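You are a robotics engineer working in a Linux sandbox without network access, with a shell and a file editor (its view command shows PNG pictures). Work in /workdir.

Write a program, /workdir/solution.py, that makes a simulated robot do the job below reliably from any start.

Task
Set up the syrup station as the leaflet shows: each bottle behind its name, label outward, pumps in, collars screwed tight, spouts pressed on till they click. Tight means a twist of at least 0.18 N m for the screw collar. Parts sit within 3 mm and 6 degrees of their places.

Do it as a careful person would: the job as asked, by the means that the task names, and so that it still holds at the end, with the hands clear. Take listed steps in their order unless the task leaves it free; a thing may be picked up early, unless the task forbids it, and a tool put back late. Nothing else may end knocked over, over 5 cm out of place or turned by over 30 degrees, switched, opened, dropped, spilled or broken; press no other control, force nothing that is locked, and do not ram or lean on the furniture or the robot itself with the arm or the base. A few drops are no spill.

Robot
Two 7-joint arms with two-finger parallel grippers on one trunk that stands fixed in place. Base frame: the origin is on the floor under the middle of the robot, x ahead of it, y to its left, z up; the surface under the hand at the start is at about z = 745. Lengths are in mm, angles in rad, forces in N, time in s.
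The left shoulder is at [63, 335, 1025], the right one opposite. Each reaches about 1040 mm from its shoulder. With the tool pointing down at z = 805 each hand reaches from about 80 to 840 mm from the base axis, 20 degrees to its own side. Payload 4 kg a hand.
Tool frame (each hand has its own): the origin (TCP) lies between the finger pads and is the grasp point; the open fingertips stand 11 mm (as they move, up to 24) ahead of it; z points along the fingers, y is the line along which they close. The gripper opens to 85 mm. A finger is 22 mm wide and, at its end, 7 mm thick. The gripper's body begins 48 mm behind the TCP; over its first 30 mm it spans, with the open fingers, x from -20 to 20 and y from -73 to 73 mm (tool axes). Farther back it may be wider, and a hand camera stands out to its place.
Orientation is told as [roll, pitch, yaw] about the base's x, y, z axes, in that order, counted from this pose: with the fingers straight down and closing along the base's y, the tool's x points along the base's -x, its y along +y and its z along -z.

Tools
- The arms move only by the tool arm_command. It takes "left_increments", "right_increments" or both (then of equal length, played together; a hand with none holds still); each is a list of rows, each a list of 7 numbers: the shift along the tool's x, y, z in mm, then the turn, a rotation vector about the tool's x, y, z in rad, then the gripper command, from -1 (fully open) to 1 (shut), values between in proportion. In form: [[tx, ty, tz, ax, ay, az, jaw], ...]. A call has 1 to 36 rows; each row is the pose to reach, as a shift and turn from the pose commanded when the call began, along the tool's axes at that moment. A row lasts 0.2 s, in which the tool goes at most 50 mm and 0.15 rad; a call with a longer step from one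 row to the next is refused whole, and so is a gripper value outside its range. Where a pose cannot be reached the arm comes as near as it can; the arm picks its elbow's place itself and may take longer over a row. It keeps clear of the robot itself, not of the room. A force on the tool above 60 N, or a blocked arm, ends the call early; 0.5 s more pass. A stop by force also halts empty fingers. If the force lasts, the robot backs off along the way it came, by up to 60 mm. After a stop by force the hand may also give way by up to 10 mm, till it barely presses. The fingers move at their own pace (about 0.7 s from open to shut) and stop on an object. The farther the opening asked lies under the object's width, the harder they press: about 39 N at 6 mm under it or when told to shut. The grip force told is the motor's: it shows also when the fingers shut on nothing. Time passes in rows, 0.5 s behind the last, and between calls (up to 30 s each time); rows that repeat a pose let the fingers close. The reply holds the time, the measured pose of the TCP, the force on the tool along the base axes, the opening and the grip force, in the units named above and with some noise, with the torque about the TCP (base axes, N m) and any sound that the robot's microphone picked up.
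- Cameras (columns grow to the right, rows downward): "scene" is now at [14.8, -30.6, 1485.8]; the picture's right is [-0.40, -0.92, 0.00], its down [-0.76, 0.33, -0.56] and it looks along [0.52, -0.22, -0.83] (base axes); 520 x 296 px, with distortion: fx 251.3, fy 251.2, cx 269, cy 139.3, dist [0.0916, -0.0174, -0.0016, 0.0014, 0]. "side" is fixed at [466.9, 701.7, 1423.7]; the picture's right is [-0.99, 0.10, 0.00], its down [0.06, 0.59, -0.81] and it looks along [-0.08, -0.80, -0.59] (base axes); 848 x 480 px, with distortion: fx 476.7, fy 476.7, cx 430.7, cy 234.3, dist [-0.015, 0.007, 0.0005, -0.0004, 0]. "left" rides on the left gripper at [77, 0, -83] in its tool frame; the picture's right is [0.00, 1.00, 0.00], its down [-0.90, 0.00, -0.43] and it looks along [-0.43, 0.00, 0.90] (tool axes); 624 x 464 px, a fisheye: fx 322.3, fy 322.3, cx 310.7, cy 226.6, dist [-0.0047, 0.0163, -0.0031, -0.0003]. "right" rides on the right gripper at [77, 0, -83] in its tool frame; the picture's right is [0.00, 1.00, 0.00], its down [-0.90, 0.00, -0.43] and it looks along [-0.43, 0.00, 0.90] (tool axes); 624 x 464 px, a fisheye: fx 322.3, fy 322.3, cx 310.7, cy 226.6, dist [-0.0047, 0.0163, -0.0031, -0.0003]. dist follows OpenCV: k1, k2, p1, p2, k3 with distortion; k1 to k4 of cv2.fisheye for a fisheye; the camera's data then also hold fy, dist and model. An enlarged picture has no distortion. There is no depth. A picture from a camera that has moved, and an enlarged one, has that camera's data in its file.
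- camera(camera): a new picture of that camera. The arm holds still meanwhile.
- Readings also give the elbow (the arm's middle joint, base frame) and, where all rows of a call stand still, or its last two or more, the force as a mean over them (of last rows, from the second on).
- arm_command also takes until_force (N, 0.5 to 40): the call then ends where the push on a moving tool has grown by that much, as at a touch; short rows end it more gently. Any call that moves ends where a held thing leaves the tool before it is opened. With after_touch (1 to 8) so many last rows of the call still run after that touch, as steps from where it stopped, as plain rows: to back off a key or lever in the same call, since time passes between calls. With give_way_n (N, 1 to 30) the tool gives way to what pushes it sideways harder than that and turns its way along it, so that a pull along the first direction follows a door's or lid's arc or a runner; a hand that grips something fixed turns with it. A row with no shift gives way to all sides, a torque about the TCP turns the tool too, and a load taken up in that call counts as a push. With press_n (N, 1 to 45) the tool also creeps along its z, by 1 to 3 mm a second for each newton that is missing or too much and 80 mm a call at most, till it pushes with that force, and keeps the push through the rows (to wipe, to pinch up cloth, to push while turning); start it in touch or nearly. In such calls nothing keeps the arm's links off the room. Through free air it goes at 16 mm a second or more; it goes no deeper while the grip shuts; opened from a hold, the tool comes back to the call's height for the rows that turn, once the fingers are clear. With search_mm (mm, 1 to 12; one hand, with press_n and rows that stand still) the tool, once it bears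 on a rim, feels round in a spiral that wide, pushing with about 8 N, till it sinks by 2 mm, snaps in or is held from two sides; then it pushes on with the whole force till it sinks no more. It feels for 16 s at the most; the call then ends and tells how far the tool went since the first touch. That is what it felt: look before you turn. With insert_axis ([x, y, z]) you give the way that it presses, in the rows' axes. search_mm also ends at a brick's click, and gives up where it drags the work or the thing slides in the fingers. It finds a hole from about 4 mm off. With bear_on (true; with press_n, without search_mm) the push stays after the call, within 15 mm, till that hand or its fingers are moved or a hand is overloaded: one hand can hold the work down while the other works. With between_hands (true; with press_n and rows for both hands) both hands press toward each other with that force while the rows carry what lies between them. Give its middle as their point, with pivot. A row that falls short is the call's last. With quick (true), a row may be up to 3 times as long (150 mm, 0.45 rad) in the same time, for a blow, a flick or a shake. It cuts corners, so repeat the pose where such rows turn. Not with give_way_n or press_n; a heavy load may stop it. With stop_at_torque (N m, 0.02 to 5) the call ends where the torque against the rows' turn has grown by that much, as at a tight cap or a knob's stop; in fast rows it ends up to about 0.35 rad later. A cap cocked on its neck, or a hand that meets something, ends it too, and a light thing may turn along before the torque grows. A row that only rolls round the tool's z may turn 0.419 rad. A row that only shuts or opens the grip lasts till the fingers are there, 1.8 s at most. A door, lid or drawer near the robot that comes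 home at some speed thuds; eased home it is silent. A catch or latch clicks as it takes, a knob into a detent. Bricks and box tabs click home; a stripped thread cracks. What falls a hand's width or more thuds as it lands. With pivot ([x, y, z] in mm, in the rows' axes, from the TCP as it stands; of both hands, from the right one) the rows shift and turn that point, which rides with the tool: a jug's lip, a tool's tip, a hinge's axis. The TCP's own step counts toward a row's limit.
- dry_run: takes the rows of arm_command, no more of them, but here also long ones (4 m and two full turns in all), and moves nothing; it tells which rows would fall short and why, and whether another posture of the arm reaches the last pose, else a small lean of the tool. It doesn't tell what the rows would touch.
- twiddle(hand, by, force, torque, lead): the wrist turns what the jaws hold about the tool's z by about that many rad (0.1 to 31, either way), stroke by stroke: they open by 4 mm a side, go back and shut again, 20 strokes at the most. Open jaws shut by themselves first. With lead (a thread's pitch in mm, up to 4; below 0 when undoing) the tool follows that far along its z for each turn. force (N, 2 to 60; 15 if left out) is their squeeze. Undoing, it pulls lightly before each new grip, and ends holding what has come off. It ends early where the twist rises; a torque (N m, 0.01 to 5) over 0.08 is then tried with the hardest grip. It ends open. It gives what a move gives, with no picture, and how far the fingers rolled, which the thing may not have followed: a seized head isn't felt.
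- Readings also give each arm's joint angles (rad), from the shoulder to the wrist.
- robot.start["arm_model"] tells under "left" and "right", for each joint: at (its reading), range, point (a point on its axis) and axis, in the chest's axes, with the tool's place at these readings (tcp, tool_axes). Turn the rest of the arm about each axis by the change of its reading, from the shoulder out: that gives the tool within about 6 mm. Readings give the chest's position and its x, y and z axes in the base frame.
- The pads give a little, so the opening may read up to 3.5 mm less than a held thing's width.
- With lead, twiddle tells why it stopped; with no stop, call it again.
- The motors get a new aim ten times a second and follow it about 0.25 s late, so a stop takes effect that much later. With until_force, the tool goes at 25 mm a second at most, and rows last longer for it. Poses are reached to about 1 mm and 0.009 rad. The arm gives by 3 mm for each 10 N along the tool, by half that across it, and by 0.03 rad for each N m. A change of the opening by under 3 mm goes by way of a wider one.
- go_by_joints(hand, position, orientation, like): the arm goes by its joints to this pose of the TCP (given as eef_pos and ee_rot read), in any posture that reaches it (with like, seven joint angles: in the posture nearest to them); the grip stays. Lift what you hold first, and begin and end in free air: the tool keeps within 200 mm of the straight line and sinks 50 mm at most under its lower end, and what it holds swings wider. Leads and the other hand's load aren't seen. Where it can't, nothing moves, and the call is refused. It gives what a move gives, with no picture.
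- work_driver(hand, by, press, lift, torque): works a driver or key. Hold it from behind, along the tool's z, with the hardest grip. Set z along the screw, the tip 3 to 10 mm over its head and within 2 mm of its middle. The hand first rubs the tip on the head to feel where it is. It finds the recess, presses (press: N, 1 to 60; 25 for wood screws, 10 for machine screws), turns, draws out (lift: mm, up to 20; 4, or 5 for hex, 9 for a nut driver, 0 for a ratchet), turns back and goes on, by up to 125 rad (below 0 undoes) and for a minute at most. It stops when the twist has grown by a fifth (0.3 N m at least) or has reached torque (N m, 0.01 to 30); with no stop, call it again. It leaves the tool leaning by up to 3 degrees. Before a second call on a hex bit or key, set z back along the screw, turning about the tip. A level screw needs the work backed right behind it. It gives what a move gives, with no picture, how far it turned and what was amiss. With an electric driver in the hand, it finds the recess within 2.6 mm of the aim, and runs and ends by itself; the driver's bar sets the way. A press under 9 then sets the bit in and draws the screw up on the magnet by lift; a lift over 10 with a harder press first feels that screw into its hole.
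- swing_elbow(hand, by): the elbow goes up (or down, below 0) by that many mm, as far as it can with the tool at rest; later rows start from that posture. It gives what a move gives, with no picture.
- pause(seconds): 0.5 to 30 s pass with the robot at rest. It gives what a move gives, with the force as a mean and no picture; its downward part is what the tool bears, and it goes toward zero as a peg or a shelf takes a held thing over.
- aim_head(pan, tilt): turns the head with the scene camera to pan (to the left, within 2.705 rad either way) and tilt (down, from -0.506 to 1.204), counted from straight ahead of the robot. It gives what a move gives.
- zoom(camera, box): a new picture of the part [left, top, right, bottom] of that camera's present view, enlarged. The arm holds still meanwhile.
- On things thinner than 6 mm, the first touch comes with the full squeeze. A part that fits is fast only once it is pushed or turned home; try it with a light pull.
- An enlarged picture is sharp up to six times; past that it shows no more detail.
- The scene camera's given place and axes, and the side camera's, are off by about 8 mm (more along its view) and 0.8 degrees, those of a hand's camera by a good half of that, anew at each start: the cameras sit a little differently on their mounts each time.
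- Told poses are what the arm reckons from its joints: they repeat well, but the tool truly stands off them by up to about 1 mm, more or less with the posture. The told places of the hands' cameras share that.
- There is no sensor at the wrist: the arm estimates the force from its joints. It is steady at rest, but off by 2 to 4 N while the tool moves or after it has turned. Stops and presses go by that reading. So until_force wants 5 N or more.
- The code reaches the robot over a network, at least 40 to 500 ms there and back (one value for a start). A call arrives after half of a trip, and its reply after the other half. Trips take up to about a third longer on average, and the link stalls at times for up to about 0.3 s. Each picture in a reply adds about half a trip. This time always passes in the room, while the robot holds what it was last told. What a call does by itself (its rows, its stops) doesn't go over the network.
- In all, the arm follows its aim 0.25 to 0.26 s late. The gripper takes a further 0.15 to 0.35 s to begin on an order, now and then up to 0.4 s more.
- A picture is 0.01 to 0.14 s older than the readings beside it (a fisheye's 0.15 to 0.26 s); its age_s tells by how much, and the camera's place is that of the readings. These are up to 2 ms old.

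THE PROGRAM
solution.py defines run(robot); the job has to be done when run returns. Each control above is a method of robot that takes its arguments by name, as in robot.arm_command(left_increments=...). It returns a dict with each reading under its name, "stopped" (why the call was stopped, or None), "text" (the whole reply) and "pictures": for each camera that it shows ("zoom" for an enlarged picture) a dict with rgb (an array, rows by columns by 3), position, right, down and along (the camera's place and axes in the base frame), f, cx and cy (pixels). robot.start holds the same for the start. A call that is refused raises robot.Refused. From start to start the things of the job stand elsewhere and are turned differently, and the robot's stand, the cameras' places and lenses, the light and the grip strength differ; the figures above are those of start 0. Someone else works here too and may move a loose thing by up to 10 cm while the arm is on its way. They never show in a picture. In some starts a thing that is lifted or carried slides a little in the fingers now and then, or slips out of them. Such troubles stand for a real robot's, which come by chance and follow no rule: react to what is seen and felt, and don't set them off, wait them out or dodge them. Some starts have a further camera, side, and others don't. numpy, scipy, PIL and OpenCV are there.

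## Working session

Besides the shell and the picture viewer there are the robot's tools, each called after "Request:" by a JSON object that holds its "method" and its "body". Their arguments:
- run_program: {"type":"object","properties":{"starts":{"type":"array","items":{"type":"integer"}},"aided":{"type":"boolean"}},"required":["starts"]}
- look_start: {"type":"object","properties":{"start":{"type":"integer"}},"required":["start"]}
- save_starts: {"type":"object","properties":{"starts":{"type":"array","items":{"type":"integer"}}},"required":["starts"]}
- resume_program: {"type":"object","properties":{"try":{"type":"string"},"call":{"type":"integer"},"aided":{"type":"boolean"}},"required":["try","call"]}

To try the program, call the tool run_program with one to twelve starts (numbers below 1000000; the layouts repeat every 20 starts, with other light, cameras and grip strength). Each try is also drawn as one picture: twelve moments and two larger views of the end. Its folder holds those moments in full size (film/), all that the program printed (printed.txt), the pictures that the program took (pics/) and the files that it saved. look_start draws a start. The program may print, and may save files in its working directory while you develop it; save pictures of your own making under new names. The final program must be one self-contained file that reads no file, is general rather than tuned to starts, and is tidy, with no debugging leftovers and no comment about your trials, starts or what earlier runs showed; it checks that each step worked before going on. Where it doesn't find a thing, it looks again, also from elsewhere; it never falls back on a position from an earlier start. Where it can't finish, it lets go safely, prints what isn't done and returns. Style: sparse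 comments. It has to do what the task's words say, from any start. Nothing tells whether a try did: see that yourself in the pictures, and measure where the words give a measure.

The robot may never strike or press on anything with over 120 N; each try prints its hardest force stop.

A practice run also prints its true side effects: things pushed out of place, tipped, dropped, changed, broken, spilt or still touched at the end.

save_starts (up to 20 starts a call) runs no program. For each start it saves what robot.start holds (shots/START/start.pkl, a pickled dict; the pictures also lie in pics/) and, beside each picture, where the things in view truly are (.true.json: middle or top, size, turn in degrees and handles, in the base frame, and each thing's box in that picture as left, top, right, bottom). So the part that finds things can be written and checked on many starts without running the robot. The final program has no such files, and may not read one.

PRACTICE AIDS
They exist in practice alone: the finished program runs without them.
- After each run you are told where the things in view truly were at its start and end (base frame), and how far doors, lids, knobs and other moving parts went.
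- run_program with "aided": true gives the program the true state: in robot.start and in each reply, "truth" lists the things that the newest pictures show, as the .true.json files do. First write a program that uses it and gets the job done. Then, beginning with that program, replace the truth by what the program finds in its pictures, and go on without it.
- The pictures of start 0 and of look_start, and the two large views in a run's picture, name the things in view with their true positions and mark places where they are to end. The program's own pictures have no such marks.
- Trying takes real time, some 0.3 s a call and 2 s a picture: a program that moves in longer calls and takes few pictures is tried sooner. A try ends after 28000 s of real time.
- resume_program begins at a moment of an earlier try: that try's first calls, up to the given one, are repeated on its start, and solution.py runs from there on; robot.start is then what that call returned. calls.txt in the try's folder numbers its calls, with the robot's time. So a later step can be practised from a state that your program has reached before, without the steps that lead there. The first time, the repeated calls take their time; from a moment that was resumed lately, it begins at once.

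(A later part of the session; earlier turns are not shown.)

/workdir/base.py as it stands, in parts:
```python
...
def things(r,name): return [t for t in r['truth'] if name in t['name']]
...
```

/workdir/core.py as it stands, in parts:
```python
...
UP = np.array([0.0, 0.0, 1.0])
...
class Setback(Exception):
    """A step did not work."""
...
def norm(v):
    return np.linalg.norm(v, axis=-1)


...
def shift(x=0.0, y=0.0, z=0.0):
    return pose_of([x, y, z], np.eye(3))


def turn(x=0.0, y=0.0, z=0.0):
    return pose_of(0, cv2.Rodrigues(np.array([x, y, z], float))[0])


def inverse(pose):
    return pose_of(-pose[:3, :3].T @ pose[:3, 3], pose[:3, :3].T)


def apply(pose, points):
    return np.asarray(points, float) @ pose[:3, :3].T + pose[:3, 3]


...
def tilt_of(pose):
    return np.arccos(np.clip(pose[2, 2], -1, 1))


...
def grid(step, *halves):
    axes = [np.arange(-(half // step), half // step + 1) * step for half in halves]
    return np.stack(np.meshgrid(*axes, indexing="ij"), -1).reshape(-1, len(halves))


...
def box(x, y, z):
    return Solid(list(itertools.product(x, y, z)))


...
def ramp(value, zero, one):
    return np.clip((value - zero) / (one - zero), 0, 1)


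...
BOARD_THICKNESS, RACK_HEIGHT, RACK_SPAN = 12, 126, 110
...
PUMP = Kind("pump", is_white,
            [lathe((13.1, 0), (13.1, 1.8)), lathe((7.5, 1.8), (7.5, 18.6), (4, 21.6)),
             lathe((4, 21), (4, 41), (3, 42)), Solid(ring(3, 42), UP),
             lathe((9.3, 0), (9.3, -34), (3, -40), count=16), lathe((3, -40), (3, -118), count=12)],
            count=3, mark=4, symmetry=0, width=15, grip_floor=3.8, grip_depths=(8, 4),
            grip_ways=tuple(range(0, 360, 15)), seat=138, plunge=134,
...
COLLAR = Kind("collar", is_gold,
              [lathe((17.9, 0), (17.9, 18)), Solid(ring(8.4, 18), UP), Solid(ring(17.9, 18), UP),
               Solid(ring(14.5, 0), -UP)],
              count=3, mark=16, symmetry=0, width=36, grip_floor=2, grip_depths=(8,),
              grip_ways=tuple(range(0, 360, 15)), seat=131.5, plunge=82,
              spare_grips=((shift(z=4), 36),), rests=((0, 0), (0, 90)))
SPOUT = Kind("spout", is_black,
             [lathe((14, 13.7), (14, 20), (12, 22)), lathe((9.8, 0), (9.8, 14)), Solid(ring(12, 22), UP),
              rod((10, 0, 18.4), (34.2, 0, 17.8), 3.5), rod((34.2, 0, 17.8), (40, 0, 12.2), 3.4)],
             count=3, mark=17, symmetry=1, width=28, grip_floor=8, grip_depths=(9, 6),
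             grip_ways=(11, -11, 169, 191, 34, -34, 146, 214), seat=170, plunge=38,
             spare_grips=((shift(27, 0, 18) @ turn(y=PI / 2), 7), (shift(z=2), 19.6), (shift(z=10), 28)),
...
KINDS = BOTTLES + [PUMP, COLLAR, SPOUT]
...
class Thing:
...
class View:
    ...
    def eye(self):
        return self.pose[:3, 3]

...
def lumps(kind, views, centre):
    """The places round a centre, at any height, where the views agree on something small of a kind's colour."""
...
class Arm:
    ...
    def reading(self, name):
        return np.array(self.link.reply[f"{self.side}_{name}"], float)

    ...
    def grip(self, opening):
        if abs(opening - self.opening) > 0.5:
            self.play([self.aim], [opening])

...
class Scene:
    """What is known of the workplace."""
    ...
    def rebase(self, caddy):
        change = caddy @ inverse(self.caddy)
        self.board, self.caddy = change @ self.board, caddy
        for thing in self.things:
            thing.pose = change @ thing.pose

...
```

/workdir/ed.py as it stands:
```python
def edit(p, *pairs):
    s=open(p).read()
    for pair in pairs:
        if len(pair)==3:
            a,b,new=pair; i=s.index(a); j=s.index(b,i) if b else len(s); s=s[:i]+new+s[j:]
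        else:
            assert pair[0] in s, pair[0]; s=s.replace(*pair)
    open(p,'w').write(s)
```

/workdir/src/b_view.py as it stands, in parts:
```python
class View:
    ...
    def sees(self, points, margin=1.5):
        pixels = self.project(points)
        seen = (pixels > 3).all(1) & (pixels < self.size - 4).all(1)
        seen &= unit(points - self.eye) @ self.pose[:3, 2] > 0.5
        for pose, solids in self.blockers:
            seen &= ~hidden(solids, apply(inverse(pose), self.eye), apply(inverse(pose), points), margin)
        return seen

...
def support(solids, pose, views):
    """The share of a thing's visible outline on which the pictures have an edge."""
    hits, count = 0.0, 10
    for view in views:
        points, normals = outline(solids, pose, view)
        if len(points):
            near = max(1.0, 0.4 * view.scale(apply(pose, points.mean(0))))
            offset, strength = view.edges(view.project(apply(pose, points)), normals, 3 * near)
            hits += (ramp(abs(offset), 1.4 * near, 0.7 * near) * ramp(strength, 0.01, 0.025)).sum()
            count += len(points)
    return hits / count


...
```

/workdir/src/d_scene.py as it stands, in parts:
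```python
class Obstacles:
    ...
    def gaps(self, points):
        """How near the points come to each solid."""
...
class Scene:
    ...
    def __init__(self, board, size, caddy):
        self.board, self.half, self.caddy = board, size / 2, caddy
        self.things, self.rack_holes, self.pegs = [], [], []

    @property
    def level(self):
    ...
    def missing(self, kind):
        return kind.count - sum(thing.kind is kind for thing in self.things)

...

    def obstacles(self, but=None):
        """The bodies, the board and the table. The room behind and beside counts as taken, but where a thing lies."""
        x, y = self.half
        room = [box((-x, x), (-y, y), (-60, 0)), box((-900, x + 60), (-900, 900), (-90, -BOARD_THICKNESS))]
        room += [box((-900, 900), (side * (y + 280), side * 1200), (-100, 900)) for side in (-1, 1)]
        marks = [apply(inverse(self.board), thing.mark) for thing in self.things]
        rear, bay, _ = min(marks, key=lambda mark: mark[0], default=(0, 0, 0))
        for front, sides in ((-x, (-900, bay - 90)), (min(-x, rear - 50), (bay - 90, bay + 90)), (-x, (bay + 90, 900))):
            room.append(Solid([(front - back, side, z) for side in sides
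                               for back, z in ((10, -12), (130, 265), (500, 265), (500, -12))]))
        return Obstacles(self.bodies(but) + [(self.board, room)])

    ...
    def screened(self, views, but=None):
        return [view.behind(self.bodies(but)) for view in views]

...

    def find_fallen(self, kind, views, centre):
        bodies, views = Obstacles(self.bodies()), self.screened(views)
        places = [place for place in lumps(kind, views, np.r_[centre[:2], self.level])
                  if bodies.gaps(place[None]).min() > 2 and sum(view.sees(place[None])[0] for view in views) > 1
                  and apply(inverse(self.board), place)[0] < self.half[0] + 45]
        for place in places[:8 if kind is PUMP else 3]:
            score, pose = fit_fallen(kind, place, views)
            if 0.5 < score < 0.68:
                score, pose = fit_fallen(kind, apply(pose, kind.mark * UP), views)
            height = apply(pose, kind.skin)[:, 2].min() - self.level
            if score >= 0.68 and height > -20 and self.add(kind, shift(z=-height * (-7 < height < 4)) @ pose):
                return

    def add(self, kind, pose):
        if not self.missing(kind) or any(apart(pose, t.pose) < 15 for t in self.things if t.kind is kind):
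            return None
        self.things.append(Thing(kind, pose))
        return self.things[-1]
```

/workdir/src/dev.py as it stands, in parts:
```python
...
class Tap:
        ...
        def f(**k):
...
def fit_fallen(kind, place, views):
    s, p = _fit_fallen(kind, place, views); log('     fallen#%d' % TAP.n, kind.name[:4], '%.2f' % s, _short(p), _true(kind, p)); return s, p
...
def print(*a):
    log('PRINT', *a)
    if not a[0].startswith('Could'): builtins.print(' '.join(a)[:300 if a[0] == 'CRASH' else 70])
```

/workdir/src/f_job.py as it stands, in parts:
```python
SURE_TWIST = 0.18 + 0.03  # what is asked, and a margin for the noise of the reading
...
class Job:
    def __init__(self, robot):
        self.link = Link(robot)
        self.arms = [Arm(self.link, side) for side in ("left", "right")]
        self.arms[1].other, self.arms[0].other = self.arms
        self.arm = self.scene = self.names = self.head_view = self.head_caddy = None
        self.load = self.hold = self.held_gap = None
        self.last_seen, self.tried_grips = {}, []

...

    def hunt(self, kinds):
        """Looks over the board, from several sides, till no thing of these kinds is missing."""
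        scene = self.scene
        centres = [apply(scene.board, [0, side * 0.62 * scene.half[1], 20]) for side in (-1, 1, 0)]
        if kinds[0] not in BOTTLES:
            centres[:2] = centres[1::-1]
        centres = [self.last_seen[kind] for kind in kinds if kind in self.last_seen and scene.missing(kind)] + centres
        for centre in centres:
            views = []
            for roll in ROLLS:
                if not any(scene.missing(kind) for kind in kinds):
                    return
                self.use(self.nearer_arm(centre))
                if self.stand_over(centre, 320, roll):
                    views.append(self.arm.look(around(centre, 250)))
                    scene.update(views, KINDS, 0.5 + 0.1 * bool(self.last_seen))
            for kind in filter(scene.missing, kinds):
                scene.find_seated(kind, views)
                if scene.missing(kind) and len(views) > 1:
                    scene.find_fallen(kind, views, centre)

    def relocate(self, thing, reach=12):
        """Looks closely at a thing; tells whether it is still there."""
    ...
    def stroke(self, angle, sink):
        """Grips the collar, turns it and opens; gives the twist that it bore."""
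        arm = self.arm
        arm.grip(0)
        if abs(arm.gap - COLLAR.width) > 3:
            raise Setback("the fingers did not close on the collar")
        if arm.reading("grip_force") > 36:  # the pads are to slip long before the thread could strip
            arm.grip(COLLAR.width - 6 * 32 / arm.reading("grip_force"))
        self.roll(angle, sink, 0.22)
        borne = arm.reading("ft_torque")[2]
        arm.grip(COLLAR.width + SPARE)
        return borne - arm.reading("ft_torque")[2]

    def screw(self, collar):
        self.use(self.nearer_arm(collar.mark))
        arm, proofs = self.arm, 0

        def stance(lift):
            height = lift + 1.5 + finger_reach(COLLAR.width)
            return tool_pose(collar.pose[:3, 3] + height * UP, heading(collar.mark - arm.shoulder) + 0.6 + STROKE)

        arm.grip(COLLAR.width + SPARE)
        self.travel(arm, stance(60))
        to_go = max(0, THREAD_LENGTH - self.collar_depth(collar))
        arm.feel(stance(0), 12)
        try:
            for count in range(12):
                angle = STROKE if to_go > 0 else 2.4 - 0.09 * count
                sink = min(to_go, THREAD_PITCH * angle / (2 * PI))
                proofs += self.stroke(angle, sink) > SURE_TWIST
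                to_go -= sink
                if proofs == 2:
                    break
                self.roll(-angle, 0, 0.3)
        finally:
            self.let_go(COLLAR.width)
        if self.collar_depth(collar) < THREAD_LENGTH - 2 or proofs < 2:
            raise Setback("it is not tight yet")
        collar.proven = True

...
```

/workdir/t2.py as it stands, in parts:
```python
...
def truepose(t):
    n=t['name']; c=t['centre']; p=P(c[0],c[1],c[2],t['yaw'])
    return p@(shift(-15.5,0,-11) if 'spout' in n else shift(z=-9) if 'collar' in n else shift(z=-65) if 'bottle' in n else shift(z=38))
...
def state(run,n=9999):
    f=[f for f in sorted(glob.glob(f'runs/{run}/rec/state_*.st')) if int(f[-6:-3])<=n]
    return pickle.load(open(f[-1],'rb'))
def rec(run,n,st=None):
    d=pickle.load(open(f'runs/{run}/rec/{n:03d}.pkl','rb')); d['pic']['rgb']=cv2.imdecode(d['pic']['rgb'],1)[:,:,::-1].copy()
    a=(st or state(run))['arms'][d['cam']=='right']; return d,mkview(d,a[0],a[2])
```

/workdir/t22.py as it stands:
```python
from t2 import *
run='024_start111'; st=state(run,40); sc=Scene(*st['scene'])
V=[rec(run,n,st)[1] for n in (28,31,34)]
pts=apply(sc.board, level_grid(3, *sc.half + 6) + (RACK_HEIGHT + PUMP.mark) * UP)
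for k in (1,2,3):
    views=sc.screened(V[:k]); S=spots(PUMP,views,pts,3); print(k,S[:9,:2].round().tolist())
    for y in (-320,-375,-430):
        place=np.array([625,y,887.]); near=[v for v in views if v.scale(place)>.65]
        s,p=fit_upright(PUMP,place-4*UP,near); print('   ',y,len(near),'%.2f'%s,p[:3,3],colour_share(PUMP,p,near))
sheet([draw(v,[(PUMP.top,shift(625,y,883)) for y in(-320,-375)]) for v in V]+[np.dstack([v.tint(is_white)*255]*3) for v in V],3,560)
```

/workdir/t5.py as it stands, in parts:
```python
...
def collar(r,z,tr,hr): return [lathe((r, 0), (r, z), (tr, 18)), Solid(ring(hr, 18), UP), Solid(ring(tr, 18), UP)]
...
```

```bash
cd /workdir && python - <<'EOF'
from ed import edit
edit('src/b_view.py',("""            hits += (ramp(abs(offset), 1.4 * near, 0.7 * near) * ramp(strength, 0.01, 0.025)).sum()
""","""            errors = offset - grid(0.5, *[1.5 * (len(views) > 1)] * 2) @ normals.T * near  # views disagree a little
            hits += (ramp(abs(errors), 1.4 * near, 0.7 * near) @ ramp(strength, 0.01, 0.025)).max()
"""))
edit('src/d_scene.py',
("    def find_fallen(","    def add(",'''    def find_fallen(self, kind, views, centre):
        bodies, views = Obstacles(self.bodies()), self.screened(views)
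        places = [place for place in lumps(kind, views, np.r_[centre[:2], self.level])
                  if bodies.gaps(place[None]).min() > 2 and sum(view.sees(place[None])[0] for view in views) > 1
                  and apply(inverse(self.board), place)[0] < self.half[0] + 45]
        bearers = Obstacles(self.bodies() + [(self.board, self.ground())])
        for place in places[:8 if kind is PUMP else 3]:
            score, pose = fit_fallen(kind, place, views)
            if 0.55 < score < 0.72:
                score, pose = fit_fallen(kind, apply(pose, kind.mark * UP), views)
            skin = apply(pose, kind.skin)
            height = skin[:, 2].min() - self.level
            borne = bearers.gaps(skin).min() > -7 and bearers.gaps(skin[kind.skin[:, 2] > -60]).min() < 5
            if score >= 0.72 and borne and self.add(kind, shift(z=-height * (-7 < height < 4)) @ pose):
                return

'''),
("""        self.things.append(Thing(kind, pose))
""","""        self.things.append(Thing(kind, pose))
        self.rearmost = min(self.rearmost, tuple(apply(inverse(self.board), self.things[-1].mark)[:2]))
"""),
("""        self.things, self.rack_holes, self.pegs = [], [], []
""","""        self.things, self.rack_holes, self.pegs = [], [], []
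        self.rearmost = (0, 0)
"""),
("    def obstacles(","        for front, sides",'''    def ground(self):
        x, y = self.half
        return [box((-x, x), (-y, y), (-60, 0)), box((-900, x + 60), (-900, 900), (-90, -BOARD_THICKNESS))]

    def obstacles(self, but=None):
        """The bodies and the ground. The room behind and beside counts as taken, but where a thing has lain."""
        (x, y), (rear, bay) = self.half, self.rearmost
        room = self.ground() + [box((-900, 900), (side * (y + 280), side * 1200), (-100, 900)) for side in (-1, 1)]
'''))
edit('src/f_job.py',
("    def hunt(","        for centre in centres:",'''    def hunt(self, kinds):
        """Looks over the board, from several sides, till no thing of these kinds is missing."""
        scene, sides = self.scene, (-1, 1, 0) if kinds[0] in BOTTLES else (1, -1, 0)
        middle = apply(turn(z=2.4 * self.vain_hunts), [60 * bool(self.vain_hunts), 0, 20])
        middle[2] += 0.6 * RACK_HEIGHT * (PUMP in kinds and len(scene.rack_holes) < PUMP.count)
        centres = [self.last_seen[kind] for kind in kinds if kind in self.last_seen and scene.missing(kind)]
        centres += [apply(scene.board, middle + [0, side * 0.62 * scene.half[1], 0]) for side in sides]
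'''),
("""                    scene.find_fallen(kind, views, centre)
""","""                    scene.find_fallen(kind, views, centre)
        self.vain_hunts += 1
"""),
("self.last_seen, self.tried_grips = {}, []","self.last_seen, self.tried_grips, self.vain_hunts = {}, [], 0"),
("""pads are to slip long before the thread could strip
            arm.grip(COLLAR.width - 6 * 32 / arm.reading("grip_force"))""","""pads are to slip before the thread could strip
            arm.grip(COLLAR.width - 8)"""),
("arm, proofs = self.arm, 0","arm, proofs = self.arm, []"),
("""                proofs += self.stroke(angle, sink) > SURE_TWIST
                to_go -= sink
                if proofs == 2:
""","""                twist = self.stroke(angle, sink)
                to_go -= sink
                if to_go <= 0 and twist > SURE_TWIST:
                    proofs.append(twist)
                if len(proofs) == 2:
"""),
("""or proofs < 2:
            raise Setback("it is not tight yet")
""","""or len(proofs) < 2:
            raise Setback("it is not tight yet")
        print(f"The {self.names[collar.pocket].name}'s collar bore {np.mean(proofs):.2f} N m.")
"""))
edit('src/dev.py',("if not a[0].startswith('Could')","if not a[0].startswith('Could') and 'bore' not in a[0]"))
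EOF
./mk; grep -E "found#.*/[0-9][0-9]+ " runs/01[7-9]*/log.txt runs/02*/log.txt | cut -c6-130; for r in 017_start44 017_start45 017_start47 020_start54 020_start56; do echo $r $(grep -o "fallen#[0-9]*" runs/$r/log.txt | uniq | head -6 | tr '\n' ' '); done
```

```text
1655 core.py
017_start44/log.txt:     found#430 spou [805.6 186.5 803.6]/121 err [ 342.    48.3 -141.4] yaw -104.3 tilt 0
017_start44/log.txt:     found#459 spou [ 548.  -325.8  776.5]/160 err [-3.3 -0.1  1.8] yaw -179.4 tilt 180
017_start44/log.txt:     found#590 spou [455.6 158.  761.4]/71 err [-1.   4.8 -5.4] yaw -27.6 tilt 73
017_start44/log.txt:     found#687 spou [ 472.1 -227.5  778.8]/177 err [-0.8 -0.6  0.4] yaw 179.8 tilt 180
017_start44/log.txt:     found#718 spou [455.1 143.2 778.9]/178 err [-1.   0.4  0.3] yaw -179.7 tilt 180
017_start44/log.txt:     found#737 spou [455.6 143.5 778. ]/178 err [-1.   0.6 -1.6] yaw -179.6 tilt 180
017_start45/log.txt:     found#166 pump [715.  180.7 763.5]/82 err [152.8 279.1  -9.1] yaw -0.0 tilt 85
017_start45/log.txt:     found#201 pump [710.  194.2 770.3]/77 err [150.  291.8  -5. ] yaw -0.0 tilt 85
017_start45/log.txt:     found#233 pump [712.7 185.1 766.2]/80 err [151.7 283.2  -7.7] yaw 0.0 tilt 85
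017_start45/log.txt:     found#314 pump [711.2 192.7 768.4]/78 err [191.2  74.3 -96.7] yaw -0.0 tilt 0
017_start45/log.txt:     found#346 pump [724.9 201.2 747.2]/91 err [ 199.2   84.2 -109.2] yaw 0.0 tilt 0
017_start47/log.txt:     found#331 spou [ 271.8 -192.8  762.9]/120 err [-188.7  -49.   -29.8] yaw -87.3 tilt 66
020_start55/log.txt:     found#397 spou [333.4  89.9 780.4]/178 err [-0.7  0.9  1.7] yaw -179.9 tilt 180
020_start55/log.txt:     found#430 spou [ 381.4 -170.8  780.2]/177 err [-0.   1.1  2.1] yaw 179.9 tilt 180
020_start56/log.txt:     found#166 pump [681.7 -76.  774.8]/85 err [-0.1 -0.   5.6] yaw -0.0 tilt 84
021_start55/log.txt:     found#10 spou [ 379.3 -171.6  780.5]/170 err [-0.6  0.4  2.8] yaw 179.1 tilt 180
021_start55/log.txt:     found#24 spou [333.6  90.  779.6]/177 err [-0.7  0.2  0.5] yaw 178.2 tilt 180
023_start55/log.txt:     found#10 spou [ 380.9 -172.6  779.7]/175 err [ 0.1 -0.1  1. ] yaw 179.0 tilt 180
023_start55/log.txt:     found#24 spou [333.3  89.4 779.3]/178 err [-1.   0.   0.4] yaw 178.7 tilt 180
023_start55/log.txt:     found#52 spou [ 346.7 -111.4  766. ]/72 err [-0.9 -0.1  1.6] yaw 34.0 tilt 72
023_start55/log.txt:     found#76 spou [ 383.6 -155.6  780.2]/172 err [-0.8  0.8  2.6] yaw 179.5 tilt 180
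023_start55/log.txt:     found#88 spou [ 383.5 -155.9  780.2]/172 err [-0.9  0.6  2.6] yaw 179.6 tilt 180
023_start55/log.txt:     found#107 spou [ 379.7 -156.9  779.7]/176 err [0.  0.4 1.2] yaw 179.7 tilt 180
023_start55/log.txt:     found#137 spou [300.2  18.7 761.7]/72 err [-0.4  0.4 -2.2] yaw 33.4 tilt 72
023_start55/log.txt:     found#163 spou [365.1 339.4 780. ]/175 err [-1.2 -0.1  2.5] yaw -179.9 tilt 180
023_start55/log.txt:     found#201 spou [451.3 367.7 766.6]/74 err [-0.5 -0.2 -0.4] yaw -30.1 tilt 73
024_start111/log.txt:     found#34 pump [613.9 -40.8 776.9]/86 err [-10.2 241.3 -70.9] yaw 0.0 tilt 0
024_start111/log.txt:     found#205 pump [834.2 241.1 861.2]/29 err [239.6 286.1 -29. ] yaw 0.0 tilt 0
017_start44 fallen#414 fallen#423 fallen#430 fallen#436 fallen#459 fallen#465
017_start45 fallen#150 fallen#157 fallen#166 fallen#172 fallen#185 fallen#193
017_start47 fallen#325 fallen#331 fallen#337
020_start54 fallen#153 fallen#161 fallen#168 fallen#175 fallen#185 fallen#196
020_start56 fallen#154 fallen#166
```

```bash
cd /workdir && cat > t23.py <<'EOF'
from t2 import *
import core
def case(run,n,kind):
    st=state(run if not run.startswith('023') else '020_start55',n if not run.startswith('023') else 999) if not (run=='024_start111' and n==34) else state(run,34)
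    ns=sorted(int(f[-7:-4]) for f in glob.glob(f'runs/{run}/rec/*.pkl') if int(f[-7:-4])<=n)[-3:]
    D=[rec(run,k,st) for k in ns]; D=[(d,v) for d,v in D if d['tag']=='hunt' and d['cam']==D[-1][0]['cam']]
    sc=Scene(*st['scene']); sc.rack_holes=st['holes']
    for k,p,pk,l,t in st['things']:
        if KINDS[k] is not kind or pk is not None: sc.things.append(Thing(KINDS[k],p,pk,l,t))
    sc.rebase(st['arms'][D[0][0]['cam']=='right'][1])
    T={tuple(t['centre']):t for d,v in D for t in d['truth'] if (t['name']=='syrup pump' if kind is PUMP else kind.name in t['name'])}
    for t in T.values():
        if t['tilt']<5: sc.add(kind,truepose(t))
    V=[v for d,v in D]; c=np.mean([v.eye+v.pose[:3,2]*(777-v.eye[2])/v.pose[2,2] for v in V],0)
    return sc,V,c,[t for t in T.values() if t['tilt']>5]
_f=core.fit_fallen
if __name__=='__main__':
  for a in sys.argv[1:]:
    run,n,k=a.split(':'); kind={'p':PUMP,'s':SPOUT,'c':COLLAR}[k]
    sc,V,c,T=case(run,int(n),kind); out=[]; t0=time.time()
    def ff(kind,place,views):
        s,p=_f(kind,place,views); m=apply(p,{'p':[0,0,-38],'s':[14.7,0,11],'c':[0,0,9]}[k])
        out.append('%.2f(%.0f/%.0f)'%(s,min([norm(m-t['centre']) for t in T],default=999),np.degrees(tilt_of(p)))); return s,p
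    core.fit_fallen=ff; m=len(sc.things); sc.find_fallen(kind,V,c)
    print(a,len(V),[(t['centre'],t['tilt']) for t in T],' '.join(out),'ADDED' if len(sc.things)>m else '-','%.0fs'%(time.time()-t0),flush=True)
EOF
python t22.py | grep -v '\[\['
(timeout 560 python t23.py 024_start111:34:p 024_start111:205:p 017_start45:150:p 017_start45:166:p 020_start56:154:p 020_start56:166:p > /tmp/a.txt 2>&1 & timeout 560 python t23.py 023_start55:{10,16,24,52,137,187,194,201}:s 017_start47:{325,331}:s 017_start44:{414,423,430,459}:s > /tmp/b.txt 2>&1; wait); cat /tmp/a.txt /tmp/b.txt | sed 's/\.0\b//g'
```

```text
    -320 1 0.78 [ 624.4  -320.43  883.  ] 0.634802
    -375 1 0.80 [ 623.93 -375.87  883.  ] 0.86556834
    -430 1 0.67 [ 623.49 -431.05  883.  ] None
    -320 2 0.79 [ 624.51 -320.27  883.  ] 0.7638035
    -375 2 0.77 [ 624.06 -375.71  883.  ] 0.87316746
    -430 2 0.62 [ 624.71 -430.56  883.  ] None
    -320 3 0.79 [ 624.37 -320.51  883.  ] 1.0
    -375 3 0.79 [ 624.08 -375.85  883.  ] 1.0
    -430 3 0.75 [ 623.75 -430.96  883.  ] 1.0
024_start111:34:p 3 [] 0.39(999/88) 0.50(999/106) 0.55(999/88) 0.54(999/100) 0.68(999/71) 0.79(999/96) 0.61(999/125) 0.80(999/124) 0.42(999/90) - 108s
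024_start111:205:p 3 [] 0.38(999/16) 0.47(999/29) 0.47(999/70) 0.47(999/108) 0.54(999/52) 0.92(999/29) 0.53(999/19) 0.61(999/88) 0.62(999/89) - 117s
017_start45:150:p 3 [([566, -61, 767], 85)] 0.50(224/117) 0.60(140/111) 0.61(97/107) 0.67(94/112) 0.65(101/117) 0.70(269/88) 0.60(269/121) 0.42(221/38) 0.87(2/86) ADDED 107s
017_start45:166:p 3 [([566, -61, 767], 85)] 0.36(270/169) 0.50(219/22) 0.53(135/95) 0.62(327/76) 0.87(242/102) 0.53(416/79) - 65s
020_start56:154:p 3 [([718, -87, 766], 84)] 0.92(1/84) ADDED 15s
Traceback (most recent call last):
  File "/workdir/t23.py", line 20, in <module>
    sc,V,c,T=case(run,int(n),kind); out=[]; t0=time.time()
             ~~~~^^^^^^^^^^^^^^^^^
  File "/workdir/t23.py", line 10, in case
    sc.rebase(st['arms'][D[0][0]['cam']=='right'][1])
                         ~^^^
IndexError: list index out of range
023_start55:10:s 3 [([349, 90, 768], 180), ([384, -187, 768], 180)] 0.77(1/175) ADDED 25s
023_start55:16:s 3 [([349, 90, 768], 180), ([384, -187, 768], 180)] 0.76(1/175) ADDED 18s
023_start55:24:s 3 [([349, 90, 768], 180), ([384, -187, 768], 180)] 0.80(1/178) ADDED 23s
023_start55:52:s 3 [([359, -97, 766], 72), ([384, -187, 768], 180)] 0.82(1/177) ADDED 25s
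023_start55:137:s 3 [([359, -97, 766], 72), ([316, 28, 766], 72)] 0.76(2/72) ADDED 19s
023_start55:187:s 3 [([452, 361, 784], 73), ([316, 28, 766], 72)] 0.49(185/120) 0.72(30/74) 0.72(30/74) 0.52(185/104) - 75s
023_start55:194:s 3 [([452, 361, 784], 73), ([316, 28, 766], 72)] 0.68(1/72) 0.68(1/72) 0.72(122/128) 0.55(107/156) - 74s
023_start55:201:s 3 [([452, 361, 784], 73), ([316, 28, 766], 72)] 0.83(1/73) ADDED 24s
017_start47:325:s 3 [([469, -130, 784], 66)] 0.59(8/94) 0.58(8/93) 0.46(232/86) 0.63(244/134) 0.62(249/85) - 91s
017_start47:331:s 3 [([469, -130, 784], 66)] 0.56(311/142) 0.64(312/152) 0.66(245/168) 0.59(245/170) 0.67(115/74) 0.77(118/64) - 110s
017_start44:414:s 3 [] 0.44(999/86) 0.42(999/89) 0.45(999/91) - 57s
```

```bash
cd /workdir && python - <<'EOF'
from ed import edit
edit('src/d_scene.py',
("""        for place in places[:8 if kind is PUMP else 3]:
""","""        tries, needed = (8, 0.8) if kind is PUMP else (3, 0.68)  # any two straight edges look like a pump
        for place in places[:tries]:
"""),("0.55 < score < 0.72","needed - 0.15 < score < needed"),("score >= 0.72 and","score >= needed and"))
EOF
./mk dev
```

```text
1656 core.py
```

Request:
{"method": "run_program", "body": {"starts": [111,118,119,120,121,122,123,124,125,126], "aided": true}}

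```text
start 111: the program ran to its end; ended at 719 s after 396 calls; force stops 0; side effects: none; picture: runs/026_start111/film.png
truly, at the start (base frame, mm): caramel syrup bottle middle [521.0, 140.0, 822.0], turned -32.0 degrees; syrup pump middle [625.0, -320.0, 845.0], turned -90.0 degrees; mint syrup bottle middle [610.0, 80.0, 822.0], turned -102.0 degrees; syrup pump middle [625.0, -375.0, 845.0], turned -90.0 degrees; raspberry syrup bottle middle [465.0, 65.0, 822.0], turned -85.0 degrees; syrup pump middle [625.0, -430.0, 845.0], turned -90.0 degrees; screw collar middle [530.0, -295.0, 766.0], turned -90.0 degrees; pump spout middle [445.0, -295.0, 768.0], turned -90.0 degrees; screw collar middle [530.0, -363.0, 766.0], turned -90.0 degrees; pump spout middle [445.0, -363.0, 768.0], turned -90.0 degrees; screw collar middle [530.0, -431.0, 766.0], turned -90.0 degrees; pump spout middle [445.0, -431.0, 768.0], turned -90.0 degrees; syrup caddy middle [575.0, -125.0, 775.0], turned -90.0 degrees; teal parts board middle [535.0, -125.0, 814.0], turned -90.0 degrees; syrup station leaflet middle [870.0, 37.0, 878.0], turned -90.0 degrees
truly, at the end (base frame, mm): caramel syrup bottle middle [576.0, -45.0, 830.0], turned -91.0 degrees; syrup pump middle [576.0, -45.0, 857.0], turned -94.0 degrees; mint syrup bottle middle [576.0, -125.0, 830.0], turned -92.0 degrees; syrup pump middle [576.0, -124.0, 857.0], turned -91.0 degrees; raspberry syrup bottle middle [575.0, -205.0, 830.0], turned -92.0 degrees; syrup pump middle [575.0, -204.0, 857.0], turned -87.0 degrees; screw collar middle [576.0, -45.0, 891.0], turned -61.0 degrees; pump spout middle [561.0, -45.0, 938.0], turned -90.0 degrees; screw collar middle [576.0, -125.0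, 891.0], turned 32.0 degrees; pump spout middle [561.0, -124.0, 938.0], turned -90.0 degrees; screw collar middle [575.0, -205.0, 891.0], turned -173.0 degrees; pump spout middle [560.0, -204.0, 938.0], turned -91.0 degrees
The syrup station is set up.

start 118: the program ran to its end; ended at 732 s after 392 calls; force stops 0; side effects: none; picture: runs/026_start118/film.png
truly, at the start (base frame, mm): caramel syrup bottle middle [515.0, 310.0, 822.0], turned -82.0 degrees; syrup pump middle [625.0, -170.0, 845.0], turned -90.0 degrees; mint syrup bottle middle [593.0, 224.0, 822.0], turned -154.0 degrees; syrup pump middle [625.0, -225.0, 845.0], turned -90.0 degrees; raspberry syrup bottle middle [450.0, 198.0, 822.0], turned 111.0 degrees; syrup pump middle [625.0, -280.0, 845.0], turned -90.0 degrees; screw collar middle [530.0, -145.0, 766.0], turned -90.0 degrees; pump spout middle [445.0, -145.0, 768.0], turned -90.0 degrees; screw collar middle [530.0, -213.0, 766.0], turned -90.0 degrees; pump spout middle [457.0, -206.0, 768.0], turned 52.0 degrees; screw collar middle [530.0, -281.0, 766.0], turned -90.0 degrees; pump spout middle [445.0, -281.0, 768.0], turned -90.0 degrees; syrup caddy middle [575.0, 25.0, 775.0], turned -90.0 degrees; teal parts board middle [535.0, 25.0, 814.0], turned -90.0 degrees
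truly, at the end (base frame, mm): caramel syrup bottle middle [575.0, 105.0, 830.0], turned -92.0 degrees; syrup pump middle [576.0, 105.0, 857.0], turned -98.0 degrees; mint syrup bottle middle [575.0, 25.0, 830.0], turned -92.0 degrees; syrup pump middle [576.0, 25.0, 857.0], turned -93.0 degrees; raspberry syrup bottle middle [575.0, -55.0, 830.0], turned -92.0 degrees; syrup pump middle [575.0, -55.0, 857.0], turned -100.0 degrees; screw collar middle [575.0, 105.0, 891.0], turned -117.0 degrees; pump spout middle [561.0, 105.0, 938.0], turned -91.0 degrees; screw collar middle [575.0, 25.0, 891.0], turned -71.0 degrees; pump spout middle [560.0, 25.0, 938.0], turned -90.0 degrees; screw collar middle [575.0, -55.0, 891.0], turned -79.0 degrees; pump spout middle [560.0, -55.0, 938.0], turned -89.0 degrees
The syrup station is set up.

start 119: the program ran to its end; ended at 878 s after 419 calls; force stops 0; side effects: none; picture: runs/026_start119/film.png
truly, at the start (base frame, mm): caramel syrup bottle middle [532.0, 175.0, 822.0], turned 107.0 degrees; syrup pump middle [625.0, -320.0, 845.0], turned -90.0 degrees; mint syrup bottle middle [623.0, 88.0, 822.0], turned -48.0 degrees; syrup pump middle [625.0, -375.0, 845.0], turned -90.0 degrees; raspberry syrup bottle middle [474.0, 55.0, 822.0], turned 22.0 degrees; syrup pump middle [625.0, -430.0, 845.0], turned -90.0 degrees; screw collar middle [530.0, -295.0, 766.0], turned -90.0 degrees; pump spout middle [445.0, -295.0, 768.0], turned -90.0 degrees; screw collar middle [530.0, -363.0, 766.0], turned -90.0 degrees; pump spout middle [445.0, -363.0, 768.0], turned -90.0 degrees; screw collar middle [545.0, -432.0, 766.0], turned 8.0 degrees; pump spout middle [445.0, -431.0, 768.0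], turned -90.0 degrees; syrup caddy middle [575.0, -125.0, 775.0], turned -90.0 degrees; teal parts board middle [535.0, -125.0, 814.0], turned -90.0 degrees
truly, at the end (base frame, mm): caramel syrup bottle middle [576.0, -45.0, 830.0], turned -92.0 degrees; syrup pump middle [576.0, -45.0, 857.0], turned -98.0 degrees; mint syrup bottle middle [576.0, -125.0, 830.0], turned -92.0 degrees; syrup pump middle [576.0, -125.0, 857.0], turned -95.0 degrees; raspberry syrup bottle middle [575.0, -205.0, 830.0], turned -92.0 degrees; syrup pump middle [575.0, -205.0, 857.0], turned -81.0 degrees; screw collar middle [576.0, -45.0, 891.0], turned -86.0 degrees; pump spout middle [561.0, -44.0, 938.0], turned -90.0 degrees; screw collar middle [576.0, -125.0, 891.0], turned -7.0 degrees; pump spout middle [561.0, -124.0, 938.0], turned -91.0 degrees; screw collar middle [575.0, -205.0, 891.0], turned 23.0 degrees; pump spout middle [559.0, -205.0, 938.0], turned -90.0 degrees
The syrup station is set up.

start 120: the program ran to its end; ended at 746 s after 400 calls; force stops 0; side effects: none; picture: runs/026_start120/film.png
truly, at the start (base frame, mm): caramel syrup bottle middle [419.0, 132.0, 822.0], turned -170.0 degrees; syrup pump middle [525.0, -320.0, 845.0], turned -90.0 degrees; mint syrup bottle middle [510.0, 80.0, 822.0], turned -102.0 degrees; syrup pump middle [525.0, -375.0, 845.0], turned -90.0 degrees; raspberry syrup bottle middle [365.0, 65.0, 822.0], turned -85.0 degrees; syrup pump middle [525.0, -430.0, 845.0], turned -90.0 degrees; screw collar middle [430.0, -295.0, 766.0], turned -90.0 degrees; pump spout middle [345.0, -295.0, 768.0], turned -90.0 degrees; screw collar middle [430.0, -363.0, 766.0], turned -90.0 degrees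; pump spout middle [345.0, -363.0, 768.0], turned -90.0 degrees; screw collar middle [430.0, -431.0, 766.0], turned -90.0 degrees; pump spout middle [345.0, -431.0, 768.0], turned -90.0 degrees; syrup station leaflet middle [717.0, 127.0, 878.0], turned -95.0 degrees; syrup caddy middle [475.0, -125.0, 775.0], turned -90.0 degrees; teal parts board middle [435.0, -125.0, 814.0], turned -90.0 degrees
truly, at the end (base frame, mm): caramel syrup bottle middle [475.0, -45.0, 830.0], turned -92.0 degrees; syrup pump middle [475.0, -45.0, 857.0], turned -84.0 degrees; mint syrup bottle middle [475.0, -125.0, 830.0], turned -92.0 degrees; syrup pump middle [475.0, -125.0, 857.0], turned -81.0 degrees; raspberry syrup bottle middle [474.0, -205.0, 830.0], turned -90.0 degrees; syrup pump middle [475.0, -205.0, 857.0], turned -92.0 degrees; screw collar middle [475.0, -45.0, 891.0], turned -103.0 degrees; pump spout middle [460.0, -45.0, 938.0], turned -91.0 degrees; screw collar middle [475.0, -125.0, 891.0], turned -29.0 degrees; pump spout middle [460.0, -125.0, 938.0], turned -90.0 degrees; screw collar middle [474.0, -205.0, 891.0], turned -120.0 degrees; pump spout middle [459.0, -205.0, 938.0], turned -91.0 degrees
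The syrup station is set up.

start 121: the program ran to its end; ended at 835 s after 429 calls; force stops 0; side effects: none; picture: runs/026_start121/film.png
truly, at the start (base frame, mm): caramel syrup bottle middle [499.0, 156.0, 822.0], turned 124.0 degrees; syrup pump middle [625.0, -320.0, 845.0], turned -90.0 degrees; mint syrup bottle middle [598.0, 72.0, 822.0], turned 151.0 degrees; syrup pump middle [625.0, -375.0, 845.0], turned -90.0 degrees; raspberry syrup bottle middle [465.0, 65.0, 822.0], turned -85.0 degrees; syrup pump middle [625.0, -430.0, 845.0], turned -90.0 degrees; screw collar middle [530.0, -295.0, 766.0], turned -90.0 degrees; pump spout middle [445.0, -295.0, 768.0], turned -90.0 degrees; screw collar middle [530.0, -363.0, 766.0], turned -90.0 degrees; pump spout middle [455.0, -382.0, 768.0], turned 83.0 degrees; screw collar middle [530.0, -431.0, 766.0], turned -90.0 degrees; pump spout middle [435.0, -442.0, 768.0], turned -128.0 degrees; syrup caddy middle [575.0, -125.0, 775.0], turned -90.0 degrees; teal parts board middle [535.0, -125.0, 814.0], turned -90.0 degrees
truly, at the end (base frame, mm): caramel syrup bottle middle [575.0, -45.0, 830.0], turned -92.0 degrees; syrup pump middle [575.0, -45.0, 857.0], turned -96.0 degrees; mint syrup bottle middle [575.0, -125.0, 830.0], turned -92.0 degrees; syrup pump middle [575.0, -124.0, 857.0], turned -92.0 degrees; raspberry syrup bottle middle [575.0, -205.0, 830.0], turned -92.0 degrees; syrup pump middle [575.0, -206.0, 857.0], turned -93.0 degrees; screw collar middle [575.0, -45.0, 891.0], turned -84.0 degrees; pump spout middle [560.0, -45.0, 938.0], turned -91.0 degrees; screw collar middle [575.0, -125.0, 891.0], turned -71.0 degrees; pump spout middle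 [559.0, -125.0, 938.0], turned -88.0 degrees; screw collar middle [575.0, -205.0, 891.0], turned -117.0 degrees; pump spout middle [559.0, -206.0, 938.0], turned -90.0 degrees
The syrup station is set up.

start 122: the program ran to its end; ended at 800 s after 403 calls; force stops 0; side effects: none; picture: runs/026_start122/film.png
truly, at the start (base frame, mm): caramel syrup bottle middle [408.0, 369.0, 822.0], turned -76.0 degrees; syrup pump middle [525.0, -120.0, 845.0], turned -90.0 degrees; mint syrup bottle middle [496.0, 294.0, 822.0], turned -102.0 degrees; syrup pump middle [525.0, -175.0, 845.0], turned -90.0 degrees; raspberry syrup bottle middle [357.0, 284.0, 822.0], turned -95.0 degrees; syrup pump middle [525.0, -230.0, 845.0], turned -90.0 degrees; screw collar middle [430.0, -95.0, 766.0], turned -90.0 degrees; pump spout middle [337.0, -90.0, 768.0], turned 2.0 degrees; screw collar middle [430.0, -163.0, 766.0], turned -90.0 degrees; pump spout middle [345.0, -163.0, 768.0], turned -90.0 degrees; screw collar middle [430.0, -231.0, 766.0], turned -90.0 degrees; pump spout middle [345.0, -231.0, 768.0], turned -90.0 degrees; syrup caddy middle [475.0, 75.0, 775.0], turned -90.0 degrees; teal parts board middle [435.0, 75.0, 814.0], turned -90.0 degrees; syrup station leaflet middle [703.0, 257.0, 878.0], turned -89.0 degrees
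truly, at the end (base frame, mm): caramel syrup bottle middle [476.0, 155.0, 830.0], turned -92.0 degrees; syrup pump middle [476.0, 154.0, 857.0], turned -93.0 degrees; mint syrup bottle middle [475.0, 75.0, 830.0], turned -92.0 degrees; syrup pump middle [476.0, 75.0, 857.0], turned -93.0 degrees; raspberry syrup bottle middle [475.0, -5.0, 830.0], turned -92.0 degrees; syrup pump middle [476.0, -5.0, 857.0], turned -88.0 degrees; screw collar middle [476.0, 155.0, 891.0], turned -74.0 degrees; pump spout middle [460.0, 154.0, 938.0], turned -90.0 degrees; screw collar middle [475.0, 75.0, 891.0], turned -35.0 degrees; pump spout middle [460.0, 75.0, 938.0], turned -90.0 degrees; screw collar middle [475.0, -5.0, 891.0], turned -100.0 degrees; pump spout middle [460.0, -5.0, 938.0], turned -89.0 degrees
The syrup station is set up.

start 123: the program ran to its end; ended at 945 s after 433 calls; force stops 0; side effects: none; picture: runs/026_start123/film.png
truly, at the start (base frame, mm): caramel syrup bottle middle [465.0, 210.0, 822.0], turned -82.0 degrees; syrup pump middle [575.0, -270.0, 845.0], turned -90.0 degrees; mint syrup bottle middle [560.0, 130.0, 822.0], turned -102.0 degrees; syrup pump middle [575.0, -325.0, 845.0], turned -90.0 degrees; raspberry syrup bottle middle [415.0, 115.0, 822.0], turned -85.0 degrees; syrup pump middle [575.0, -380.0, 845.0], turned -90.0 degrees; screw collar middle [480.0, -245.0, 766.0], turned -90.0 degrees; pump spout middle [395.0, -245.0, 768.0], turned -90.0 degrees; screw collar middle [480.0, -313.0, 766.0], turned -90.0 degrees; pump spout middle [395.0, -313.0, 768.0], turned -90.0 degrees; screw collar middle [489.0, -385.0, 766.0], turned -69.0 degrees; pump spout middle [395.0, -381.0, 768.0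], turned -90.0 degrees; syrup caddy middle [525.0, -75.0, 775.0], turned -90.0 degrees; teal parts board middle [485.0, -75.0, 814.0], turned -90.0 degrees; syrup station leaflet middle [772.0, 152.0, 878.0], turned -87.0 degrees
truly, at the end (base frame, mm): caramel syrup bottle middle [526.0, 5.0, 830.0], turned -92.0 degrees; syrup pump middle [526.0, 4.0, 857.0], turned -96.0 degrees; mint syrup bottle middle [525.0, -75.0, 830.0], turned -92.0 degrees; syrup pump middle [526.0, -75.0, 857.0], turned -84.0 degrees; raspberry syrup bottle middle [525.0, -155.0, 830.0], turned -92.0 degrees; syrup pump middle [525.0, -155.0, 857.0], turned -75.0 degrees; screw collar middle [526.0, 5.0, 891.0], turned -137.0 degrees; pump spout middle [511.0, 4.0, 938.0], turned -90.0 degrees; screw collar middle [525.0, -75.0, 891.0], turned -17.0 degrees; pump spout middle [510.0, -75.0, 938.0], turned -91.0 degrees; screw collar middle [525.0, -155.0, 891.0], turned 43.0 degrees; pump spout middle [510.0, -155.0, 938.0], turned -90.0 degrees
The syrup station is set up.

start 124: the program ran to its end; ended at 904 s after 405 calls; force stops 0; side effects: none; picture: runs/026_start124/film.png
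truly, at the start (base frame, mm): caramel syrup bottle middle [515.0, 160.0, 822.0], turned -82.0 degrees; syrup pump middle [625.0, -320.0, 845.0], turned -90.0 degrees; mint syrup bottle middle [610.0, 80.0, 822.0], turned -102.0 degrees; syrup pump middle [625.0, -375.0, 845.0], turned -90.0 degrees; raspberry syrup bottle middle [478.0, 53.0, 822.0], turned 69.0 degrees; syrup pump middle [625.0, -430.0, 845.0], turned -90.0 degrees; screw collar middle [530.0, -295.0, 766.0], turned -90.0 degrees; pump spout middle [445.0, -295.0, 768.0], turned -90.0 degrees; screw collar middle [530.0, -363.0, 766.0], turned -90.0 degrees; pump spout middle [445.0, -363.0, 768.0], turned -90.0 degrees; screw collar middle [511.0, -426.0, 766.0], turned -90.0 degrees; pump spout middle [445.0, -431.0, 768.0], turned -90.0 degrees; syrup caddy middle [575.0, -125.0, 775.0], turned -90.0 degrees; teal parts board middle [535.0, -125.0, 814.0], turned -90.0 degrees; syrup station leaflet middle [860.0, 116.0, 878.0], turned -93.0 degrees
truly, at the end (base frame, mm): caramel syrup bottle middle [576.0, -45.0, 830.0], turned -92.0 degrees; syrup pump middle [576.0, -45.0, 857.0], turned -92.0 degrees; mint syrup bottle middle [575.0, -125.0, 830.0], turned -92.0 degrees; syrup pump middle [576.0, -125.0, 857.0], turned -52.0 degrees; raspberry syrup bottle middle [575.0, -205.0, 830.0], turned -92.0 degrees; syrup pump middle [575.0, -206.0, 857.0], turned -93.0 degrees; screw collar middle [576.0, -45.0, 891.0], turned -44.0 degrees; pump spout middle [561.0, -45.0, 938.0], turned -91.0 degrees; screw collar middle [575.0, -125.0, 891.0], turned -113.0 degrees; pump spout middle [560.0, -125.0, 938.0], turned -91.0 degrees; screw collar middle [575.0, -205.0, 891.0], turned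 -51.0 degrees; pump spout middle [560.0, -205.0, 938.0], turned -91.0 degrees
The syrup station is set up.

start 125: the program ran to its end; ended at 793 s after 455 calls; force stops 0; side effects: none; picture: runs/026_start125/film.png
truly, at the start (base frame, mm): caramel syrup bottle middle [445.0, 364.0, 822.0], turned -169.0 degrees; syrup pump middle [575.0, -120.0, 845.0], turned -90.0 degrees; mint syrup bottle middle [571.0, 277.0, 822.0], turned -135.0 degrees; syrup pump middle [575.0, -175.0, 845.0], turned -90.0 degrees; raspberry syrup bottle middle [415.0, 265.0, 822.0], turned -85.0 degrees; syrup pump middle [575.0, -230.0, 845.0], turned -90.0 degrees; screw collar middle [480.0, -95.0, 766.0], turned -90.0 degrees; pump spout middle [397.0, -69.0, 768.0], turned -172.0 degrees; screw collar middle [480.0, -163.0, 766.0], turned -90.0 degrees; pump spout middle [395.0, -163.0, 768.0], turned -90.0 degrees; screw collar middle [480.0, -231.0, 766.0], turned -90.0 degrees; pump spout middle [404.0, -221.0, 768.0], turned -72.0 degrees; syrup caddy middle [525.0, 75.0, 775.0], turned -90.0 degrees; teal parts board middle [485.0, 75.0, 814.0], turned -90.0 degrees; syrup station leaflet middle [814.0, 207.0, 878.0], turned -92.0 degrees
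truly, at the end (base frame, mm): caramel syrup bottle middle [526.0, 155.0, 830.0], turned -92.0 degrees; syrup pump middle [526.0, 154.0, 857.0], turned -90.0 degrees; mint syrup bottle middle [525.0, 75.0, 830.0], turned -92.0 degrees; syrup pump middle [525.0, 75.0, 857.0], turned -103.0 degrees; raspberry syrup bottle middle [525.0, -5.0, 830.0], turned -92.0 degrees; syrup pump middle [526.0, -5.0, 857.0], turned -83.0 degrees; screw collar middle [526.0, 155.0, 891.0], turned -121.0 degrees; pump spout middle [510.0, 154.0, 938.0], turned -90.0 degrees; screw collar middle [525.0, 75.0, 891.0], turned -120.0 degrees; pump spout middle [510.0, 75.0, 938.0], turned -89.0 degrees; screw collar middle [525.0, -5.0, 891.0], turned -123.0 degrees; pump spout middle [510.0, -5.0, 938.0], turned -91.0 degrees
The syrup station is set up.

start 126: the program ran to its end; ended at 841 s after 392 calls; force stops 0; side effects: none; picture: runs/026_start126/film.png
truly, at the start (base frame, mm): caramel syrup bottle middle [465.0, 210.0, 822.0], turned -82.0 degrees; syrup pump middle [575.0, -270.0, 845.0], turned -90.0 degrees; mint syrup bottle middle [560.0, 130.0, 822.0], turned -102.0 degrees; syrup pump middle [575.0, -325.0, 845.0], turned -90.0 degrees; raspberry syrup bottle middle [404.0, 100.0, 822.0], turned 92.0 degrees; syrup pump middle [575.0, -380.0, 845.0], turned -90.0 degrees; screw collar middle [480.0, -245.0, 766.0], turned -90.0 degrees; pump spout middle [387.0, -247.0, 768.0], turned -30.0 degrees; screw collar middle [480.0, -313.0, 766.0], turned -90.0 degrees; pump spout middle [395.0, -313.0, 768.0], turned -90.0 degrees; screw collar middle [480.0, -381.0, 766.0], turned -90.0 degrees; pump spout middle [395.0, -381.0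, 768.0], turned -90.0 degrees; syrup caddy middle [525.0, -75.0, 775.0], turned -90.0 degrees; teal parts board middle [485.0, -75.0, 814.0], turned -90.0 degrees; syrup station leaflet middle [811.0, 190.0, 878.0], turned -92.0 degrees
truly, at the end (base frame, mm): caramel syrup bottle middle [526.0, 5.0, 830.0], turned -92.0 degrees; syrup pump middle [526.0, 6.0, 857.0], turned -81.0 degrees; mint syrup bottle middle [525.0, -75.0, 830.0], turned -92.0 degrees; syrup pump middle [525.0, -75.0, 857.0], turned -83.0 degrees; raspberry syrup bottle middle [525.0, -154.0, 830.0], turned -90.0 degrees; syrup pump middle [525.0, -155.0, 857.0], turned -95.0 degrees; screw collar middle [526.0, 5.0, 891.0], turned -101.0 degrees; pump spout middle [510.0, 6.0, 938.0], turned -91.0 degrees; screw collar middle [525.0, -75.0, 891.0], turned -27.0 degrees; pump spout middle [510.0, -75.0, 938.0], turned -90.0 degrees; screw collar middle [525.0, -154.0, 891.0], turned -177.0 degrees; pump spout middle [510.0, -155.0, 938.0], turned -91.0 degrees
The syrup station is set up.
```

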